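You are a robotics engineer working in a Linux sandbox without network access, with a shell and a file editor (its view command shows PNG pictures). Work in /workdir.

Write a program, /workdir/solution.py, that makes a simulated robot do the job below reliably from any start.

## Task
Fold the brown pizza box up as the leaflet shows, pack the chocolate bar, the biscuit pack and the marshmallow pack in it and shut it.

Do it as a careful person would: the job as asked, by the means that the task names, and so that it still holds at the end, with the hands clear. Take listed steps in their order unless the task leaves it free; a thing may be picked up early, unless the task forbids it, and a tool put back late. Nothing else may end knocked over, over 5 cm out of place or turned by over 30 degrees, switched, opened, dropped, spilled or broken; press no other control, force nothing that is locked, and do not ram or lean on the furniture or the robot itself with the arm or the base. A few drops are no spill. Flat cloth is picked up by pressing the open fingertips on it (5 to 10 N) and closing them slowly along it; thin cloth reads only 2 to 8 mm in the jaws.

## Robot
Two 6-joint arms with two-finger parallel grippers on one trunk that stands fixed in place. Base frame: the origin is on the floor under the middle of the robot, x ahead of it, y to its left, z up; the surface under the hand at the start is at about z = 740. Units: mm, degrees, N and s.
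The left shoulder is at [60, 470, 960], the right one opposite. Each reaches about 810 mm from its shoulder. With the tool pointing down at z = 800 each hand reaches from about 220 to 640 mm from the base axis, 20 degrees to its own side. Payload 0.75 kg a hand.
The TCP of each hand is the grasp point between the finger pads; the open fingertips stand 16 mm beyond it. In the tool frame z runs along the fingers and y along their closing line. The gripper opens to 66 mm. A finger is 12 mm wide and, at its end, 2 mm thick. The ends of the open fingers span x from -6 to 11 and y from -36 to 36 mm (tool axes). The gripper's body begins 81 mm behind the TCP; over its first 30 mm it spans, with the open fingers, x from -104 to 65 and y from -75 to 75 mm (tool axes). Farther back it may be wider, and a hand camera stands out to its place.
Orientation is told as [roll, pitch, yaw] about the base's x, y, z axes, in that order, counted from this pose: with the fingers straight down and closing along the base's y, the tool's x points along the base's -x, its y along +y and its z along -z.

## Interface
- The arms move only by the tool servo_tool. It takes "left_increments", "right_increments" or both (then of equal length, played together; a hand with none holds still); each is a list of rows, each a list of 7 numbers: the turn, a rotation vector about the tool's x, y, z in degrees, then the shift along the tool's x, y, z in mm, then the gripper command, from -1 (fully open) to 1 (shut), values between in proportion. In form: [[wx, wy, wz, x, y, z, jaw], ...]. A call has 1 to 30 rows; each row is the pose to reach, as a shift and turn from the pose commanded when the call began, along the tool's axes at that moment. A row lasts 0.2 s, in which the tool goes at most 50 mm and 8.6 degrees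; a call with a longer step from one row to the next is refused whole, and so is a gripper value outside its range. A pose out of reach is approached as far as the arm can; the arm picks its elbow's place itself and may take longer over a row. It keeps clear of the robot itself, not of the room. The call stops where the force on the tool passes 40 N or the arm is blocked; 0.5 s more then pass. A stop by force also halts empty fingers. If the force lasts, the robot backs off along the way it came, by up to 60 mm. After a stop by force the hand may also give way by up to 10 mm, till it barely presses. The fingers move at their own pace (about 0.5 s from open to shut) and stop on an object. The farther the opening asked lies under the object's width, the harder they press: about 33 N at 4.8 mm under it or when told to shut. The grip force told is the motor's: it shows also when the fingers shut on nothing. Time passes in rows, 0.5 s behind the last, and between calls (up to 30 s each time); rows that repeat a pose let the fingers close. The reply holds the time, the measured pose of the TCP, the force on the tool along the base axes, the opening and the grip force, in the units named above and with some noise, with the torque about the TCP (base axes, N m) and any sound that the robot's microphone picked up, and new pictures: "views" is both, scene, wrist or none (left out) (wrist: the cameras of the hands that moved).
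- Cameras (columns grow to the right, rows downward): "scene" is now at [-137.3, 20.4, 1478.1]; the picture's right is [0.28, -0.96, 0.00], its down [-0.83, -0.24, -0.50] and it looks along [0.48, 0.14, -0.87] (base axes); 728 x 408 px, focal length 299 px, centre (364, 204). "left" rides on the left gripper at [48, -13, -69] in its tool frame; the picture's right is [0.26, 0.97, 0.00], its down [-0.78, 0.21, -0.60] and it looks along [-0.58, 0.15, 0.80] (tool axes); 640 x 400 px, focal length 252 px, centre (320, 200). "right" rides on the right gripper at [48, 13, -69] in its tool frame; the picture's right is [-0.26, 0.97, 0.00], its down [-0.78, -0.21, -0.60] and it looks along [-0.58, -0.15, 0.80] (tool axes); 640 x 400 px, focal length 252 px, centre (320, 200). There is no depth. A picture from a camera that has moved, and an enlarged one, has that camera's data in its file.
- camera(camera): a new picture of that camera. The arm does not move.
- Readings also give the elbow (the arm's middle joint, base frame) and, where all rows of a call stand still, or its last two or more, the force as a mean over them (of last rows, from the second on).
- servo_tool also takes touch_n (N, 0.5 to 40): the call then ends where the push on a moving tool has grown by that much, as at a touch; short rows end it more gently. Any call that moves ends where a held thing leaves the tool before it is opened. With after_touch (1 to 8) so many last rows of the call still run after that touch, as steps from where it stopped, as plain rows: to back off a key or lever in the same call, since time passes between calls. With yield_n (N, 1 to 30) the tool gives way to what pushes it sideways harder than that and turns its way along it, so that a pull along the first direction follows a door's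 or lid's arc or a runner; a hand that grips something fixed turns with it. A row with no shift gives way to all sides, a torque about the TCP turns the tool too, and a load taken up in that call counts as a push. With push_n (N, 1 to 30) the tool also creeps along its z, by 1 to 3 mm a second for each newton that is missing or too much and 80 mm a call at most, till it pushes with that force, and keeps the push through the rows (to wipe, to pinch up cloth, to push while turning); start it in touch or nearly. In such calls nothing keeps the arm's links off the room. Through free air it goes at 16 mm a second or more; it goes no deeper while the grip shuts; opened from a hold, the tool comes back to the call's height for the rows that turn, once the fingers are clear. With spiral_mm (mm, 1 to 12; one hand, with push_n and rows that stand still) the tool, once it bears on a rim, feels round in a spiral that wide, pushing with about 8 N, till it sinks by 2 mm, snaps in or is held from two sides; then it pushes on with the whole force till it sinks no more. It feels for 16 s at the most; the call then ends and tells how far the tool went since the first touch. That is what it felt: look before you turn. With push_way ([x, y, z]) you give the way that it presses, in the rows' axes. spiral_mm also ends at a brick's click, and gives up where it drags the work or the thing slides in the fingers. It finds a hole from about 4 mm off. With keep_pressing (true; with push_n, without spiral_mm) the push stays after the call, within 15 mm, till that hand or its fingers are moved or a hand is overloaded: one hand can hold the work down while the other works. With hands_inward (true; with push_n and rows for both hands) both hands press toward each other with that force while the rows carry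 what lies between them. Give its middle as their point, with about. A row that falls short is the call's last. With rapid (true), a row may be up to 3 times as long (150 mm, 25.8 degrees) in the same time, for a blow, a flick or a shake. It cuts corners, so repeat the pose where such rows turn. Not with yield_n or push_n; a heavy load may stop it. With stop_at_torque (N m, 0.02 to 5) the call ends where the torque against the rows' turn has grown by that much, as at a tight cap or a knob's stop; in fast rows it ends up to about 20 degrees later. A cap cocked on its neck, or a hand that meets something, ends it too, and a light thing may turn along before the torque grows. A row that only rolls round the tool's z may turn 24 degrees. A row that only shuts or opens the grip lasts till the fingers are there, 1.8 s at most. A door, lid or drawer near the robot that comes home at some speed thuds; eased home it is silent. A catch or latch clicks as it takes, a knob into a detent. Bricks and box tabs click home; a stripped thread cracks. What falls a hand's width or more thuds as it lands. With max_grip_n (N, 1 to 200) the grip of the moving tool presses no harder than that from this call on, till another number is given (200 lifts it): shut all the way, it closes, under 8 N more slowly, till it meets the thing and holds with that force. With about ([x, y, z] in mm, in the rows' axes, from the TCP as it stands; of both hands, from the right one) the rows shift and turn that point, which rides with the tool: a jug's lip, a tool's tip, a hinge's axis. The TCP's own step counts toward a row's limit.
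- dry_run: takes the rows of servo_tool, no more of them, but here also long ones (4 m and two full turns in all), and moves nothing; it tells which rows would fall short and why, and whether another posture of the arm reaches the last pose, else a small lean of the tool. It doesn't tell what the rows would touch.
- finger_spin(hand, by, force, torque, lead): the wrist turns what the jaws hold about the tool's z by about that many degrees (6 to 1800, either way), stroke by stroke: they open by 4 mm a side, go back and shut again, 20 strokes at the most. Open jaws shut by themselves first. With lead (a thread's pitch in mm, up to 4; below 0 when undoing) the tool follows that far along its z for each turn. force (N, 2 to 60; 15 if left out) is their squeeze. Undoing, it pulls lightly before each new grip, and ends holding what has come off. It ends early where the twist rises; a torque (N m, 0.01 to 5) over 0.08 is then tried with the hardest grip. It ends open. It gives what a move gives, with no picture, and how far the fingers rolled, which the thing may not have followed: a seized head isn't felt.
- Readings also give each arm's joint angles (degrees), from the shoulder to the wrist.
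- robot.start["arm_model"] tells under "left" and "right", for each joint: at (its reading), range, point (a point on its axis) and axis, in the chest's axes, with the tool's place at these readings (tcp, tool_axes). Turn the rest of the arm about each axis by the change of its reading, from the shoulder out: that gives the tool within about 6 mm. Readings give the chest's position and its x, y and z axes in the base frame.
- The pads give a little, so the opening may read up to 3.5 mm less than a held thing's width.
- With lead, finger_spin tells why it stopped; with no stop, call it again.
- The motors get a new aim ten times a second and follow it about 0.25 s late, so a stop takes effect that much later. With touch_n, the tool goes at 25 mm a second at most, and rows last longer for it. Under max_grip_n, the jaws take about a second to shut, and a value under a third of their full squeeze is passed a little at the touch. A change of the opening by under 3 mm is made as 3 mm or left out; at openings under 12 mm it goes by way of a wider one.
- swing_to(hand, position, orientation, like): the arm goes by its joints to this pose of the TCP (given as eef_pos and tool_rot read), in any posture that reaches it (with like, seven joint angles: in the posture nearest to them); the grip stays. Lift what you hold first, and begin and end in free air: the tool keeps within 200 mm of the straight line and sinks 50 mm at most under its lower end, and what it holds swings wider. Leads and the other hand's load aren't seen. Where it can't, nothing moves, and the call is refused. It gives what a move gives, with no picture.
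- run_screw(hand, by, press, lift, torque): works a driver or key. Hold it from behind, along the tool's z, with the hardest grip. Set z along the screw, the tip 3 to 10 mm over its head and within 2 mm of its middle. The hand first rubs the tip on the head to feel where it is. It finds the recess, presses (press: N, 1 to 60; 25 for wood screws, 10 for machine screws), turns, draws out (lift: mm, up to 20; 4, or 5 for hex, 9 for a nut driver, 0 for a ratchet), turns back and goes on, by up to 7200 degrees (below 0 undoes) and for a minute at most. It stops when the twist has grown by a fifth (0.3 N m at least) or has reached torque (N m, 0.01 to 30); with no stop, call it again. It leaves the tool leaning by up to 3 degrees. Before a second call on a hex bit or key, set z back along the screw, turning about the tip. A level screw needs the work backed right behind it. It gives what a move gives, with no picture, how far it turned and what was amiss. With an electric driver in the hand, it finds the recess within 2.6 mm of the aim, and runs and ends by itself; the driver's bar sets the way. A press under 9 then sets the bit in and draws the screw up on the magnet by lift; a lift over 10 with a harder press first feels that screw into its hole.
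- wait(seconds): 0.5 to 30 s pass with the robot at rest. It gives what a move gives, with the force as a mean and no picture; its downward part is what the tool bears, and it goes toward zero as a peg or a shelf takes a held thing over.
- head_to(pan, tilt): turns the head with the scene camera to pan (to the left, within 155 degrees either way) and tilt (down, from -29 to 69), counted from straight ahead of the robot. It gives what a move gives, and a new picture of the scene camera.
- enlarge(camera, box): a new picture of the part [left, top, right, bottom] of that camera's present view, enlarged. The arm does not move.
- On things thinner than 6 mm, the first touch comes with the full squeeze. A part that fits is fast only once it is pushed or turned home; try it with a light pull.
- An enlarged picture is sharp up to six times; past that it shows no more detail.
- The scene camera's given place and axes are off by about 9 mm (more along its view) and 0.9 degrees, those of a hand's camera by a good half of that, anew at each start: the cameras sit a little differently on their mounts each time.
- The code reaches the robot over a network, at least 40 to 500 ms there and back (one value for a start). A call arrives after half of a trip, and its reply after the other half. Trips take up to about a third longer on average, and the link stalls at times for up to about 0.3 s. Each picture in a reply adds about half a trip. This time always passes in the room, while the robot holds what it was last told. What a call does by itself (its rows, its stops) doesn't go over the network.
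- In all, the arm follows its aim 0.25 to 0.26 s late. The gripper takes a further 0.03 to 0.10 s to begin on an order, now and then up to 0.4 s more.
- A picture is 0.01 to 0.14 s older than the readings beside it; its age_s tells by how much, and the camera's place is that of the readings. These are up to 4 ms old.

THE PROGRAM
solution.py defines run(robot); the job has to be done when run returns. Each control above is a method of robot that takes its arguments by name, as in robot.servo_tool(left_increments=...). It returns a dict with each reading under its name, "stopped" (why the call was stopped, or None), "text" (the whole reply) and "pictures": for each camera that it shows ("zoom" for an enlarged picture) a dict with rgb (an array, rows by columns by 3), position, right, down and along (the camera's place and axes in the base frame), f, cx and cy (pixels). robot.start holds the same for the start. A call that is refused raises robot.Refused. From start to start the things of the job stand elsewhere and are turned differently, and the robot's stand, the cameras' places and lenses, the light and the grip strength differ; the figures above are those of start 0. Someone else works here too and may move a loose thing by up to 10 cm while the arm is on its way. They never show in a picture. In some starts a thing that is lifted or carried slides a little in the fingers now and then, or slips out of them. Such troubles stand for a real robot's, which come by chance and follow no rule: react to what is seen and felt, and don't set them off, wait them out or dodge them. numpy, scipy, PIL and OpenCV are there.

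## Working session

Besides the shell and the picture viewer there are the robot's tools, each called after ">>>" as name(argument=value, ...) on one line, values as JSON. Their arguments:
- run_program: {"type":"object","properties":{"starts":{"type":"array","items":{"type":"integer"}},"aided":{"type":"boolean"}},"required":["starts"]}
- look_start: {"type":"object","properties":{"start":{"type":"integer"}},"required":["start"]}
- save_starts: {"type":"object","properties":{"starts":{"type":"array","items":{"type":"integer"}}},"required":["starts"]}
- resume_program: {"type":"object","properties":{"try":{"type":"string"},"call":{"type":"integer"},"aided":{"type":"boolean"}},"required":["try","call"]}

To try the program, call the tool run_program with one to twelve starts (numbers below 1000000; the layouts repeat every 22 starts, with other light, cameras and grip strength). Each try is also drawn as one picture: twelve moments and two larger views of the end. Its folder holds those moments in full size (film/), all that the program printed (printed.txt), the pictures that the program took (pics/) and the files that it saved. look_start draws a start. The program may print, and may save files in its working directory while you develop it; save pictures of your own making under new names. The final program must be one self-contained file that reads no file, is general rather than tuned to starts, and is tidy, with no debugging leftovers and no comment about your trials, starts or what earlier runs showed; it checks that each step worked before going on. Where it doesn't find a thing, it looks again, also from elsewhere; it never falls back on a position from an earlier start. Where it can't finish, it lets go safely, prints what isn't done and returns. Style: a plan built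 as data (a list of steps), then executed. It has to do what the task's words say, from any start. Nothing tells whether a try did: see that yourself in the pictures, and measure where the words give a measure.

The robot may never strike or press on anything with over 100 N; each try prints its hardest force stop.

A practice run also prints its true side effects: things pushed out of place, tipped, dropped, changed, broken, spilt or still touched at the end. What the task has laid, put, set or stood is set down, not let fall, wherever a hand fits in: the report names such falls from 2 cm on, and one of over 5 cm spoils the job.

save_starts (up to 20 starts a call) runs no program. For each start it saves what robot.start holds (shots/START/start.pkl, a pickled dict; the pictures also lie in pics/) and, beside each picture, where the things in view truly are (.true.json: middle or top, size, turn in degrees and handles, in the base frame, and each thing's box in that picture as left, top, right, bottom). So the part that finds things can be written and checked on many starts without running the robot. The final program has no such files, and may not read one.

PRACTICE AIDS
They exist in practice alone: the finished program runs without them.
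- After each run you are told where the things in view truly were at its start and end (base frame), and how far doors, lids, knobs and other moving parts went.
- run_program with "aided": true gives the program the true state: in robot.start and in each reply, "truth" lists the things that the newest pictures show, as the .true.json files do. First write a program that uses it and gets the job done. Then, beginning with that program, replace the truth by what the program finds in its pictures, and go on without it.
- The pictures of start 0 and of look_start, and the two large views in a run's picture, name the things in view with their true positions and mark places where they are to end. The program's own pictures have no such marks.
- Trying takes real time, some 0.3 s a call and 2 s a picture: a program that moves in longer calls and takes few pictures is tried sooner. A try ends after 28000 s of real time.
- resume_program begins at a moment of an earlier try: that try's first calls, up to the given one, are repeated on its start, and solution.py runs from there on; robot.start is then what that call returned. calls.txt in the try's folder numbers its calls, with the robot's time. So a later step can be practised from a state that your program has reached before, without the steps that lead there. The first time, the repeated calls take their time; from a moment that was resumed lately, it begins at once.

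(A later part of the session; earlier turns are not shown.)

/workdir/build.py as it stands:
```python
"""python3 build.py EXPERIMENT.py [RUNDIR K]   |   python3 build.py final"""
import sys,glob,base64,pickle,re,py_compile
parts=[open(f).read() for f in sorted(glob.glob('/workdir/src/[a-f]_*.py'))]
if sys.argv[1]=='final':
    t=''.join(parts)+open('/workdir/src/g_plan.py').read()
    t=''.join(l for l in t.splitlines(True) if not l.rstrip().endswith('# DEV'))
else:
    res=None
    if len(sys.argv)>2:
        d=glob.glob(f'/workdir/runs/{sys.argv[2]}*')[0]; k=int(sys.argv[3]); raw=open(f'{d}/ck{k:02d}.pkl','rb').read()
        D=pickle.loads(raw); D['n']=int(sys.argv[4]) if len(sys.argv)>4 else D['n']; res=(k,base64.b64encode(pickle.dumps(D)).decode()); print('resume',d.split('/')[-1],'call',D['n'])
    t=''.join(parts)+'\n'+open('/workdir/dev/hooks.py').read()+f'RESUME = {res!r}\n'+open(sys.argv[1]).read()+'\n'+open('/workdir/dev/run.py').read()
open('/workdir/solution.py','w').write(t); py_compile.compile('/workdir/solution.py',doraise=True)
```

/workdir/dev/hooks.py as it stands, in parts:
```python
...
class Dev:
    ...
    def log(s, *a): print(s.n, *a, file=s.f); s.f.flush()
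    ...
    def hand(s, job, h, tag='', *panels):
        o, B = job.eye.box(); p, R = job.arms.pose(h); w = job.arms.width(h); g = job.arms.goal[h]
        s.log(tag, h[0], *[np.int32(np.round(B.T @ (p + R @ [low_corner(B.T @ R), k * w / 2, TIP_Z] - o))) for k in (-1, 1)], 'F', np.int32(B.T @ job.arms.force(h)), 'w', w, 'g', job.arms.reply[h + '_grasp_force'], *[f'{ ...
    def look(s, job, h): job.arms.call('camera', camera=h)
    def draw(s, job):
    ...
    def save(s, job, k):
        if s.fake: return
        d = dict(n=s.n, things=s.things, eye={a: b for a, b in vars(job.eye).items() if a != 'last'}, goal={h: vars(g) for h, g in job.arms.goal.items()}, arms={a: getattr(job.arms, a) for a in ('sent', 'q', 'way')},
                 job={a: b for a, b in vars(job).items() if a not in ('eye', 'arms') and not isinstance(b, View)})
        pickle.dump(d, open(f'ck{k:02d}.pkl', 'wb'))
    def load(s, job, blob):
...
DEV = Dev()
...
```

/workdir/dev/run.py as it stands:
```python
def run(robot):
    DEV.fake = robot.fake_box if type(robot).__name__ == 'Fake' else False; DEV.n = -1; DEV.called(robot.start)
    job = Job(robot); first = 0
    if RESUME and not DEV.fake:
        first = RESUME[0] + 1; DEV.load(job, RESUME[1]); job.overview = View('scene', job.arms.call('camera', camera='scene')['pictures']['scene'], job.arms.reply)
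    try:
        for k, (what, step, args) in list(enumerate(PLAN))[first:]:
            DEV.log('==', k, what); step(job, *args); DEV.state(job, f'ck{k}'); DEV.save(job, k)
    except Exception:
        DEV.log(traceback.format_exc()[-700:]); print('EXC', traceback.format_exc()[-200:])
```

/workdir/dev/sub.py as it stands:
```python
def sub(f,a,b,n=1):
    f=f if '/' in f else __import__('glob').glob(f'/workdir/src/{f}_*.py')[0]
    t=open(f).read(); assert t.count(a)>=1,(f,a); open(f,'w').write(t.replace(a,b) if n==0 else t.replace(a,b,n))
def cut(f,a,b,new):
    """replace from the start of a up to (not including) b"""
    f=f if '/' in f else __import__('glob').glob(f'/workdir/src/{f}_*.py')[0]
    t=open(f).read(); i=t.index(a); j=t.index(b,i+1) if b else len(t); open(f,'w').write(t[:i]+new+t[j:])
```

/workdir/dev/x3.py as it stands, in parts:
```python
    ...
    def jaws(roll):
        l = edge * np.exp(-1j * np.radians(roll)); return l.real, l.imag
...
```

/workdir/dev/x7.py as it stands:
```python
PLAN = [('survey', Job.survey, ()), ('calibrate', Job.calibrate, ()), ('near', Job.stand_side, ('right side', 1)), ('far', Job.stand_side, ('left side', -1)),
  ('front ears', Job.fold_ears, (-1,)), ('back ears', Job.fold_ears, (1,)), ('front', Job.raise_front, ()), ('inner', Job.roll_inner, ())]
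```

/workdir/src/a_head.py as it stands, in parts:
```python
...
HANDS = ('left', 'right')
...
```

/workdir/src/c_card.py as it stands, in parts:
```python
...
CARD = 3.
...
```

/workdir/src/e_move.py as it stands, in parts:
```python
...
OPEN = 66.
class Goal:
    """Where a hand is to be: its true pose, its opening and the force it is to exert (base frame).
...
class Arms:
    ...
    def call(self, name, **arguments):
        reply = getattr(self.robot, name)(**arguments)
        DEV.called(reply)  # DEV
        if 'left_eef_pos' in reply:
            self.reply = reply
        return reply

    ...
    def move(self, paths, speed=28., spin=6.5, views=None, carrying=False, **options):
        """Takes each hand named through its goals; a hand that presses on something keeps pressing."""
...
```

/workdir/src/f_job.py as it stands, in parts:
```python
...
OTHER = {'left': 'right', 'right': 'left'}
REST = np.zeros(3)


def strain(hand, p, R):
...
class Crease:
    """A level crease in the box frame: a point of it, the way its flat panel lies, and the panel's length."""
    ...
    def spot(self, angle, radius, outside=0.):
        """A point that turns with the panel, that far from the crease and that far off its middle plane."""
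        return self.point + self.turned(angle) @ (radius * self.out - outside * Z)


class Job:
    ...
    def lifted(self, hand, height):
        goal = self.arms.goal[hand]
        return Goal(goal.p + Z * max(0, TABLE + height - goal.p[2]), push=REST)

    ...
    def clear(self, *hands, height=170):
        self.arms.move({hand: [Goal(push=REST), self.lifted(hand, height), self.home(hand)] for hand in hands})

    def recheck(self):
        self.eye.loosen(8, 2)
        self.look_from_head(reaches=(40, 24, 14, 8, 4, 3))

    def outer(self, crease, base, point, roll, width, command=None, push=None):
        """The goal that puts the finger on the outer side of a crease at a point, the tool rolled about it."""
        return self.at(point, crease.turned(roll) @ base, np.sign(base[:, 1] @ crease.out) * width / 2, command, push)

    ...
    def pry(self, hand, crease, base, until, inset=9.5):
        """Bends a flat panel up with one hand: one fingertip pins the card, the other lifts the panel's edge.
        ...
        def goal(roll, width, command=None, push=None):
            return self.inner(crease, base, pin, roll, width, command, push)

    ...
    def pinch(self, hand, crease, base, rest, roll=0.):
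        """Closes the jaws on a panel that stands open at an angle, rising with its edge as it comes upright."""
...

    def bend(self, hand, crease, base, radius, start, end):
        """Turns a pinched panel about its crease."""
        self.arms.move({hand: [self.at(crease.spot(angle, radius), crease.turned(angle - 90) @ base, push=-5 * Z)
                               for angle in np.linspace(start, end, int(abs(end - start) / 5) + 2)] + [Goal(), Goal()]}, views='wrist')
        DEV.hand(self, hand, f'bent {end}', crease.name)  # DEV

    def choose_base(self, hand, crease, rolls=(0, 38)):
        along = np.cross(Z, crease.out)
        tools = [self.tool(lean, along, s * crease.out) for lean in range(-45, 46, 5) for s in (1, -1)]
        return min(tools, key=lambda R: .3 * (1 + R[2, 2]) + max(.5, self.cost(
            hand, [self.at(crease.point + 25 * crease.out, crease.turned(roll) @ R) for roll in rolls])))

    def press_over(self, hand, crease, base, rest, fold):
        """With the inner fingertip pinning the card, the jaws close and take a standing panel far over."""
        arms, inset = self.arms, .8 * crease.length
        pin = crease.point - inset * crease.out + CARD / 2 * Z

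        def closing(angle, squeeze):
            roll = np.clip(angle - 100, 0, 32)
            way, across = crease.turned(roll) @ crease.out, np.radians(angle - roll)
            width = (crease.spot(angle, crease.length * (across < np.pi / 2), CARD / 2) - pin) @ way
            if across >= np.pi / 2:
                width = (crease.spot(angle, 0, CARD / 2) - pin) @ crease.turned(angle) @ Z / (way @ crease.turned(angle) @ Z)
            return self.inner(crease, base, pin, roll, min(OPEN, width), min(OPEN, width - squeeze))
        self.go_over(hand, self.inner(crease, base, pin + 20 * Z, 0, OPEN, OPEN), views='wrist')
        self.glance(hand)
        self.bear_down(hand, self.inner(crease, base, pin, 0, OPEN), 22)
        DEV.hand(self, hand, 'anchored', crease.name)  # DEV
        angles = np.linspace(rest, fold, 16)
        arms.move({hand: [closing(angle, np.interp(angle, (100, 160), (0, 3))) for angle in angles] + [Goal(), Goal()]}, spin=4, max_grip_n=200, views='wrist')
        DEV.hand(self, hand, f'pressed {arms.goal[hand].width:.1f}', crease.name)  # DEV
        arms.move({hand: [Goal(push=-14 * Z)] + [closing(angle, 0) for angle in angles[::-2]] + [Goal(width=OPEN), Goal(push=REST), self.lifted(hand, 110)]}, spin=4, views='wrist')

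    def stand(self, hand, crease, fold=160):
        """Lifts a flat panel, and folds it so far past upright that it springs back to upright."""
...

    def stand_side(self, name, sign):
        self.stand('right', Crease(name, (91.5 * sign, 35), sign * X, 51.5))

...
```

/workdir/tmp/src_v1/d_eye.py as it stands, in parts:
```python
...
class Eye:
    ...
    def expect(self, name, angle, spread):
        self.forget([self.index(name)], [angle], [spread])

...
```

```bash
cd /workdir && cat dev/sub.py
python3 - <<'E'
import sys; sys.path.insert(0,'dev')
from sub import *
cut('f','    def bend(','    def choose_base(','''    def bend(self, hand, crease, base, radius, start, end, **options):
        """Turns a pinched panel about its crease; far over, the tool stops rolling and the panel tilts in the jaws."""
        path = []
        for angle in np.linspace(start, end, int(abs(end - start) / 5) + 2):
            roll = min(angle - 90, MOST_ROLL)
            tilt = np.radians(angle - 90 - roll)
            width = (crease.length - radius) * np.sin(tilt) + CARD * np.cos(tilt)
            push = np.interp(angle, (90, 130, 165), (5, 8, 18) if end > start else (4, 5, 8))
            path.append(self.outer(crease, base, crease.spot(angle, radius, CARD / 2), roll, width, push=-push * Z))
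        self.arms.move({hand: path + [Goal(), Goal()]}, views='wrist', **options)
        DEV.hand(self, hand, f'bent {end}', crease.name, 'right front ear', 'left front ear')  # DEV

''')
cut('f','    def press_over(','    def stand_side(','''    def stand(self, hand, crease, fold=165):
        """Lifts a flat panel, and folds it so far past upright that it stays upright."""
        base = self.choose_base(hand, crease)
        radius = self.pinch(hand, crease, base, self.pry(hand, crease, base, 19))
        DEV.log('radius', radius)  # DEV
        self.bend(hand, crease, base, radius, 90, 130)
        self.bend(hand, crease, base, radius, 130, 145, max_grip_n=10)
        self.bend(hand, crease, base, radius, 145, fold)
        for _ in range(2):  # DEV
            self.arms.move({hand: [Goal(push=self.arms.goal[hand].push - 5 * Z), Goal(), Goal()]}, views='wrist')  # DEV
            DEV.hand(self, hand, 'more', crease.name)  # DEV
        self.bend(hand, crease, base, radius, fold, 130)
        self.bend(hand, crease, base, radius, 130, 90, max_grip_n=200)
        self.arms.move({hand: [Goal(push=REST), Goal(width=30), Goal(width=OPEN), Goal(), self.lifted(hand, 110)]}, views='wrist')
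        self.eye.expect(crease.name, 90, 4)
        DEV.hand(self, hand, 'left', crease.name)  # DEV
        self.clear(hand)
        self.recheck()

''')
sub('f','REST = np.zeros(3)\n','REST = np.zeros(3)\nMOST_ROLL = 40.\n')
sub('f','rolls=(0, 38)','rolls=(0, MOST_ROLL)')
t=open('dev/hooks.py').read()
t=t.replace("for k in panels])\n","for k in panels]); s.save(job, f's{s.n:03d}')\n").replace("open(f'ck{k:02d}.pkl', 'wb')","open(f'ck{k:02d}.pkl' if isinstance(k, int) else k + '.pkl', 'wb')")
open('dev/hooks.py','w').write(t)
t=open('build.py').read()
t=t.replace("k=int(sys.argv[3]); raw=open(f'{d}/ck{k:02d}.pkl','rb').read()","k=-1 if sys.argv[3][0]=='s' else int(sys.argv[3]); raw=open(f'{d}/ck{k:02d}.pkl' if k>=0 else f'{d}/{sys.argv[3]}.pkl','rb').read()")
open('build.py','w').write(t)
t=open('dev/run.py').read()
t=t.replace("        DEV.log(traceback.format_exc()[-700:]); print('EXC', traceback.format_exc()[-200:])","        e = traceback.format_exc(); DEV.log(' '.join(re.findall(r'line \\d+, in \\w+', e)), e.strip().split('\\n')[-1][:200]); print('EXC', e.strip().split('\\n')[-1][:80]); [DEV.hand(job, h, 'exc') for h in HANDS]")
open('dev/run.py','w').write(t)
E
python3 build.py dev/x7.py 029 1 && python3 dev/fake2.py 14
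```

```text
def sub(f,a,b,n=1):
    f=f if '/' in f else __import__('glob').glob(f'/workdir/src/{f}_*.py')[0]
    t=open(f).read(); assert t.count(a)>=1,(f,a); open(f,'w').write(t.replace(a,b) if n==0 else t.replace(a,b,n))
def cut(f,a,b,new):
    """replace from the start of a up to (not including) b"""
    f=f if '/' in f else __import__('glob').glob(f'/workdir/src/{f}_*.py')[0]
    t=open(f).read(); i=t.index(a); j=t.index(b,i+1) if b else len(t); open(f,'w').write(t[:i]+new+t[j:])
resume 029_start14 call 9
start 14 calls 138 pics 68 s 288  
```

>>> resume_program(try="029_start14", call=9, aided=true)

```text
start 14: the program ran to its end; ended at 456 s after 149 calls; force stops 0; side effects: none; picture: runs/045_start14/film.png
truly, at the start (base frame, mm): brown pizza box middle [388.0, -53.0, 741.0], turned -176.0 degrees; chocolate bar middle [351.0, 333.0, 748.0], turned -100.0 degrees; brown pizza box inside top [388.0, -54.0, 743.0], turned -176.0 degrees; biscuit pack middle [461.0, 275.0, 751.0], turned -115.0 degrees; marshmallow pack middle [577.0, 292.0, 751.0], turned 71.0 degrees; brown pizza box right side middle [271.0, -61.0, 741.0], turned to 0.0 degrees (shut 90.0, open 0.0); brown pizza box right back ear middle [280.0, -183.0, 741.0], turned to 0.0 degrees (shut 90.0, open 0.0); brown pizza box right front ear middle [262.0, 61.0, 741.0], turned to -0.0 degrees (shut 90.0, open 0.0); brown pizza box front wall middle [379.0, 69.0, 741.0], turned to -0.0 degrees (shut 90.0, open 0.0); brown pizza box back wall middle [397.0, -174.0, 741.0], turned to -0.0 degrees (shut 90.0, open 0.0); brown pizza box wall top middle [376.0, 98.0, 741.0], turned to -0.0 degrees (shut 90.0, open 0.0); brown pizza box inner wall middle [374.0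, 127.0, 741.0], turned to 0.0 degrees (shut 90.0, open 0.0); brown pizza box left side middle [505.0, -44.0, 741.0], turned to 0.0 degrees (shut 90.0, open 0.0); brown pizza box right lid wing middle [299.0, -303.0, 741.0], turned to 0.0 degrees (shut 90.0, open 0.0); brown pizza box left back ear middle [514.0, -165.0, 741.0], turned to 0.0 degrees (shut 90.0, open 0.0); brown pizza box left front ear middle [495.0, 78.0, 741.0], turned to -0.0 degrees (shut 90.0, open 0.0)
truly, at the end (base frame, mm): brown pizza box middle [390.0, -65.0, 742.0], turned -178.0 degrees; chocolate bar middle [351.0, 333.0, 748.0], turned -100.0 degrees; brown pizza box inside top [390.0, -66.0, 743.0], turned -178.0 degrees; biscuit pack middle [461.0, 275.0, 751.0], turned -115.0 degrees; marshmallow pack middle [577.0, 292.0, 751.0], turned 71.0 degrees; brown pizza box right lid wing middle [293.0, -311.0, 742.0], turned to 0.1 degrees (shut 90.0, open 0.0); brown pizza box lid flap middle [404.0, -416.0, 742.0], turned to 0.0 degrees (shut 90.0, open 0.0); brown pizza box lid middle [400.0, -304.0, 741.0], turned to -0.0 degrees (shut 90.0, open 0.0); brown pizza box right back ear middle [328.0, -162.0, 770.0], turned to 85.9 degrees (shut 90.0, open 0.0); brown pizza box left lid wing middle [507.0, -303.0, 742.0], turned to 0.2 degrees (shut 90.0, open 0.0); brown pizza box back wall middle [395.0, -187.0, 741.0], turned to -0.0 degrees (shut 90.0, open 0.0); brown pizza box inner wall middle [385.0, 55.0, 809.0], turned to 67.3 degrees (shut 90.0, open 0.0); brown pizza box wall top middle [385.0, 66.0, 784.0], turned to 1.4 degrees (shut 90.0, open 0.0); brown pizza box left back ear middle [465.0, -171.0, 769.0], turned to 56.2 degrees (shut 90.0, open 0.0); brown pizza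 box front wall middle [386.0, 48.0, 762.0], turned to 51.5 degrees (shut 90.0, open 0.0); brown pizza box right front ear middle [321.0, 29.0, 770.0], turned to 83.0 degrees (shut 90.0, open 0.0)
truly, parts that move: brown pizza box right side turns from 90 (shut) to 0 (open) degrees: 0 at the start, 0 to 151.1 on the way, 84.4 at the end; brown pizza box right back ear turns from 90 (shut) to 0 (open) degrees: 0 at the start, -36.9 to 162.9 on the way, 85.9 at the end; brown pizza box right front ear turns from 90 (shut) to 0 (open) degrees: -0 at the start, -36.5 to 157.2 on the way, 83 at the end; brown pizza box front wall turns from 90 (shut) to 0 (open) degrees: -0 at the start, -0.8 to 90.7 on the way, 51.5 at the end; brown pizza box back wall turns from 90 (shut) to 0 (open) degrees: -0 at the start, -0.2 to 0.5 on the way, -0 at the end; brown pizza box wall top turns from 90 (shut) to 0 (open) degrees: -0 at the start, -0.1 to 12.6 on the way, 1.4 at the end; brown pizza box inner wall turns from 90 (shut) to 0 (open) degrees: 0 at the start, 0 to 119.1 on the way, 67.3 at the end; brown pizza box left side turns from 90 (shut) to 0 (open) degrees: 0 at the start, 0 to 146.6 on the way, 84.2 at the end
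```

```bash
cd /workdir && ./L 045 170 | grep -v -e seat -e closed
```

```text
10 == 2 near
11 rest 0 r [81 33 21] [147 33 22] F [0 0 2] w 66.0 g 0.0 rs 0.0
20 rolled 45.0 r [86 39 1] [121 39 27] F [2 2 23] w 43.6 g 0.0 rs 0.5
21 rest 1 r [82 36 15] [148 35 15] F [-1 -3 -2] w 66.0 g 0.0 rs 0.5
29 rolled 46.0 r [86 38 2] [130 40 34] F [9 8 30] w 54.2 g 10.8 rs 44.4
30 rest 19 r [82 34 18] [148 34 18] F [-3 -3 -2] w 66.0 g 0.1 rs 18.7
35 rolled 64.0 r [88 39 2] [123 40 30] F [6 6 21] w 45.4 g 10.8 rs 57.3
36 rest 27 r [81 35 16] [147 35 16] F [-2 -3 -4] w 66.0 g 0.0 rs 27.0
37 pinched r [90 32 37] [92 32 37] F [4 3 1] w 2.0 g 31.8 rs 88.3
37 radius 33.11948926341334
38 bent 130 r [68 34 28] [69 34 29] F [4 2 2] w 1.8 g 31.9 rs 129.2 rfe -0.0 lfe -0.0
39 bent 145 r [62 34 23] [65 34 25] F [5 4 12] w 3.4 g 11.6 rs 138.1 rfe -3.9 lfe -0.0
40 bent 165 r [55 33 17] [60 33 21] F [4 5 26] w 5.5 g 12.0 rs 145.7 rfe -18.1 lfe -0.0
41 more r [54 33 15] [58 33 19] F [4 4 25] w 6.1 g 10.9 rs 149.3
42 more r [53 33 14] [58 33 18] F [5 4 29] w 6.4 g 11.8 rs 151.1
43 bent 130 r [66 33 27] [68 33 28] F [-5 -2 2] w 2.5 g 8.2 rs 130.5 rfe -18.3 lfe -0.0
44 bent 90 r [90 34 37] [92 34 37] F [0 -1 3] w 1.8 g 32.0 rs 90.7 rfe -18.3 lfe -0.0
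45 left r [60 36 94] [125 36 93] F [0 0 -2] w 65.8 g 0.1 rs 88.0
47 ck2 box [391.5 -51.3 183.8] 0.98 [389.0, -47.0, 742.0] 184.0 0 rs 88~0/88 rfe -18~0/-18 rbe -19~0/-18
47 == 3 far
48 rest 0 r [-152 32 27] [-86 32 27] F [-1 0 1] w 65.8 g 0.1 ls 0.5
55 rolled 46.0 r [-115 41 28] [-79 41 2] F [3 1 21] w 43.8 g 0.1 ls 0.1
56 rest 0 r [-153 33 14] [-87 34 14] F [-7 -4 -3] w 66.0 g 0.1 ls 0.1
64 rolled 45.0 r [-116 41 29] [-79 41 3] F [4 2 19] w 45.6 g 0.0 ls 3.5
65 rest 4 r [-150 35 11] [-84 35 12] F [0 0 -3] w 66.0 g 0.1 ls 3.5
73 rolled 49.0 r [-116 43 28] [-82 43 3] F [1 1 17] w 42.2 g 0.0 ls 11.8
74 rest 12 r [-152 37 13] [-86 36 13] F [-1 -1 -2] w 66.0 g 0.0 ls 11.8
78 rolled 57.0 r [-118 42 32] [-81 42 3] F [0 1 15] w 47.5 g 12.6 ls 50.5
79 rest 23 r [-150 35 12] [-84 35 12] F [-2 -1 -3] w 66.0 g 0.0 ls 22.9
80 pinched r [-93 36 35] [-87 36 35] F [-7 -6 -1] w 6.2 g 19.3 ls 66.9
80 radius 36.048346453720626
81 bent 130 r [-65 33 31] [-64 33 30] F [0 -1 4] w 2.0 g 32.1 ls 127.8 rfe -18.1 lfe 0.1
82 bent 145 r [-61 33 26] [-59 33 24] F [-2 -1 8] w 3.2 g 10.8 ls 136.9 rfe -18.1 lfe -2.3
83 bent 165 r [-60 33 24] [-56 33 21] F [0 1 20] w 4.2 g 10.9 ls 141.6 rfe -18.1 lfe -10.2
84 more r [-59 33 22] [-55 33 19] F [1 0 22] w 4.5 g 12.4 ls 143.9
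85 more r [-58 33 21] [-54 33 17] F [-2 -1 20] w 5.2 g 11.1 ls 146.6
86 bent 130 r [-64 33 29] [-62 33 28] F [0 0 2] w 2.5 g 7.4 ls 130.1 rfe -18.1 lfe -8.9
87 bent 90 r [-89 35 38] [-88 35 38] F [6 4 0] w 1.8 g 31.9 ls 89.4 rfe -18.1 lfe -8.9
88 left r [-121 35 89] [-55 35 89] F [-1 0 -2] w 65.8 g 0.0 ls 85.1
90 ck3 box [372.5 -62.9 183.8] 0.93 [370.0, -59.0, 742.0] 184.0 0 rs 87~0/87 rfe -18~0/-18 rbe -18~0/-18 ls 85~0/85 lfe -9~0/-9 lbe -9~0/-9
90 == 4 front ears
90 hold [0. -0.4 -0.9] [0. -0.9 0.4] 53.746034015108165
94 hold r [36 133 0] [-30 133 0] F [-3 -1 17] w 65.9 g 0.3
96 pushed l [63 -110 15] [14 -109 14] F [5 -7 2] w 48.4 g 0.4 rfe 58.7 rs 92.7
98 half l [85 -93 27] [51 -93 27] F [2 -5 1] w 34.5 g 0.0 rfe 106.4 rs 86.3
99 full l [85 -70 27] [67 -70 27] F [3 -7 1] w 17.2 g 0.5 rfe 157.2 rs 83.5
100 left l [98 -124 96] [69 -124 96] F [0 0 -4] w 28.3 g 0.1 rfe 83.0 rs 81.2
103 pushed l [-61 -107 16] [-13 -108 16] F [3 -5 2] w 47.8 g 0.2 lfe 78.0 ls 87.5
105 half l [-92 -95 25] [-57 -95 25] F [5 -7 1] w 34.5 g 0.1 lfe 94.2 ls 81.4
106 full l [-91 -68 26] [-75 -68 26] F [6 -7 1] w 16.2 g 0.2 lfe 149.0 ls 77.4
107 left l [-98 -121 93] [-69 -121 93] F [0 0 -2] w 29.1 g 0.0 lfe 79.1 ls 77.4
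109 ck4 box [383.3 -68.5 180.8] 0.99 [381.0, -65.0, 742.0] 181.0 0 rs 81~0/81 rfe 83~0/83 rbe -18~0/-18 ls 77~0/77 lfe 79~0/79 lbe -9~0/-9
109 == 5 back ears
109 hold [0. 0.4 -0.9] [0. 0.9 0.4] 39.02082048630884
112 hold l [-31 -132 2] [35 -133 1] F [-1 2 16] w 65.7 g 0.0
114 pushed r [58 104 16] [10 105 16] F [2 2 2] w 48.0 g 0.0 rbe 94.7 rs 87.4
116 half r [92 90 25] [57 91 25] F [5 4 1] w 34.5 g 1.6 rbe 116.3 rs 92.0
117 full r [89 68 26] [75 68 26] F [0 2 2] w 14.4 g 1.2 rbe 162.9 rs 92.0
118 left r [99 120 97] [69 120 97] F [0 0 -4] w 30.3 g 0.1 rbe 86.1 rs 87.6
121 pushed r [-61 108 18] [-13 108 19] F [4 2 1] w 48.2 g 0.0 lbe 85.6 ls 86.5
123 half r [-97 104 28] [-63 103 28] F [5 7 2] w 34.5 g 0.0 lbe 95.3 ls 84.3
124 full r [-109 97 26] [-92 96 27] F [5 14 3] w 17.4 g 0.2 lbe 103.7 ls 80.0
125 left r [-99 124 97] [-71 124 97] F [0 0 -3] w 27.7 g 0.0 lbe 56.4 ls 83.4
127 ck5 box [390.5 -65.3 183. ] 0.93 [388.0, -61.0, 742.0] 183.0 0 rs 88~0/88 rfe 83~0/83 rbe 86~0/86 ls 83~0/83 lfe 79~0/79 lbe 56~0/56
127 == 6 front
127 hold [0. -0.4 -0.9] [0. -0.9 0.4] 23.679380109542855
131 hold r [33 48 0] [-32 47 0] F [-2 -2 15] w 65.8 g 0.1
132 rest 0 l [-1 -143 20] [-2 -209 20] F [0 1 1] w 66.0 g 0.0 inner 0.0
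140 rolled 47.0 l [3 -148 3] [5 -190 33] F [6 -10 26] w 52.1 g 12.9 inner 28.1
141 rest 9 l [0 -144 15] [1 -210 15] F [-3 5 -4] w 66.0 g 0.1 inner 9.2
145 rolled 56.0 l [4 -149 3] [5 -188 34] F [8 -12 22] w 49.9 g 12.2 inner 46.3
146 rest 20 l [2 -145 14] [3 -211 14] F [-2 4 -3] w 65.7 g 0.1 inner 19.9
147 pinched l [-1 -152 40] [-1 -154 39] F [2 -4 3] w 2.0 g 32.4 inner 74.6
148 up l [1 -80 91] [1 -82 92] F [5 -15 -2] w 2.0 g 32.0 front 88.8 rim 0.1 inner 24.9 rfe 89.4 rs 85.7
149 left l [2 -48 133] [2 -95 127] F [3 -5 0] w 47.8 g 0.1 front 43.7 rim -0.1 inner 30.7 rfe 83.0 rs 85.7
149 ck6 box [391.7 -67. 182.3] 0.93 [390.0, -65.0, 741.0] 182.0 0 front 50~8/44 rim 8~8/-0 inner 18~8/31 rs 88~0/86 rfe 83~0/83 rbe 86~0/86 ls 83~0/81 lfe 79~0/79 lbe 56~
149 == 7 inner
151 [90. 45.] l [-1 -70 85] [-1 -111 56] F [4 -5 2] w 50.8 g 0.1 front 87.2 rim 4.0 inner 47.1 rfe 89.2 rs 84.5 lfe 88.9 ls 79.7
152 [90. 90.] l [-1 -55 63] [-1 -103 44] F [4 -6 3] w 51.0 g 0.0 front 90.7 rim 11.6 inner 74.3 rfe 92.5 rs 84.4 lfe 91.7 ls 79.7
153 [90. 130.] l [-2 -57 47] [-2 -95 45] F [6 -10 12] w 37.6 g 7.0 front 90.6 rim 10.2 inner 99.8 rfe 92.2 rs 84.3 lfe 91.0 ls 80.5
154 [90. 170.] l [-1 -67 44] [-1 -95 43] F [0 -1 17] w 27.4 g 31.2 front 90.5 rim 9.5 inner 111.5 rfe 90.8 rs 84.2 lfe 90.6 ls 82.1
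155 shut l [-2 -73 44] [-2 -95 43] F [6 -10 24] w 21.7 g 27.8 front 90.5 rim 9.4 inner 119.1 rfe 90.7 rs 84.2 lfe 90.5 ls 83.6
158 ck7 box [392.8 -69.3 182. ] 0.86 [390.0, -65.0, 742.0] 182.0 0 front 52~0/52 rim 1~0/1 inner 67~0/67 rs 84~0/84 rfe 83~0/83 rbe 86~0/86 ls 84~0/84 lfe 83~0/83 lbe 56~
```

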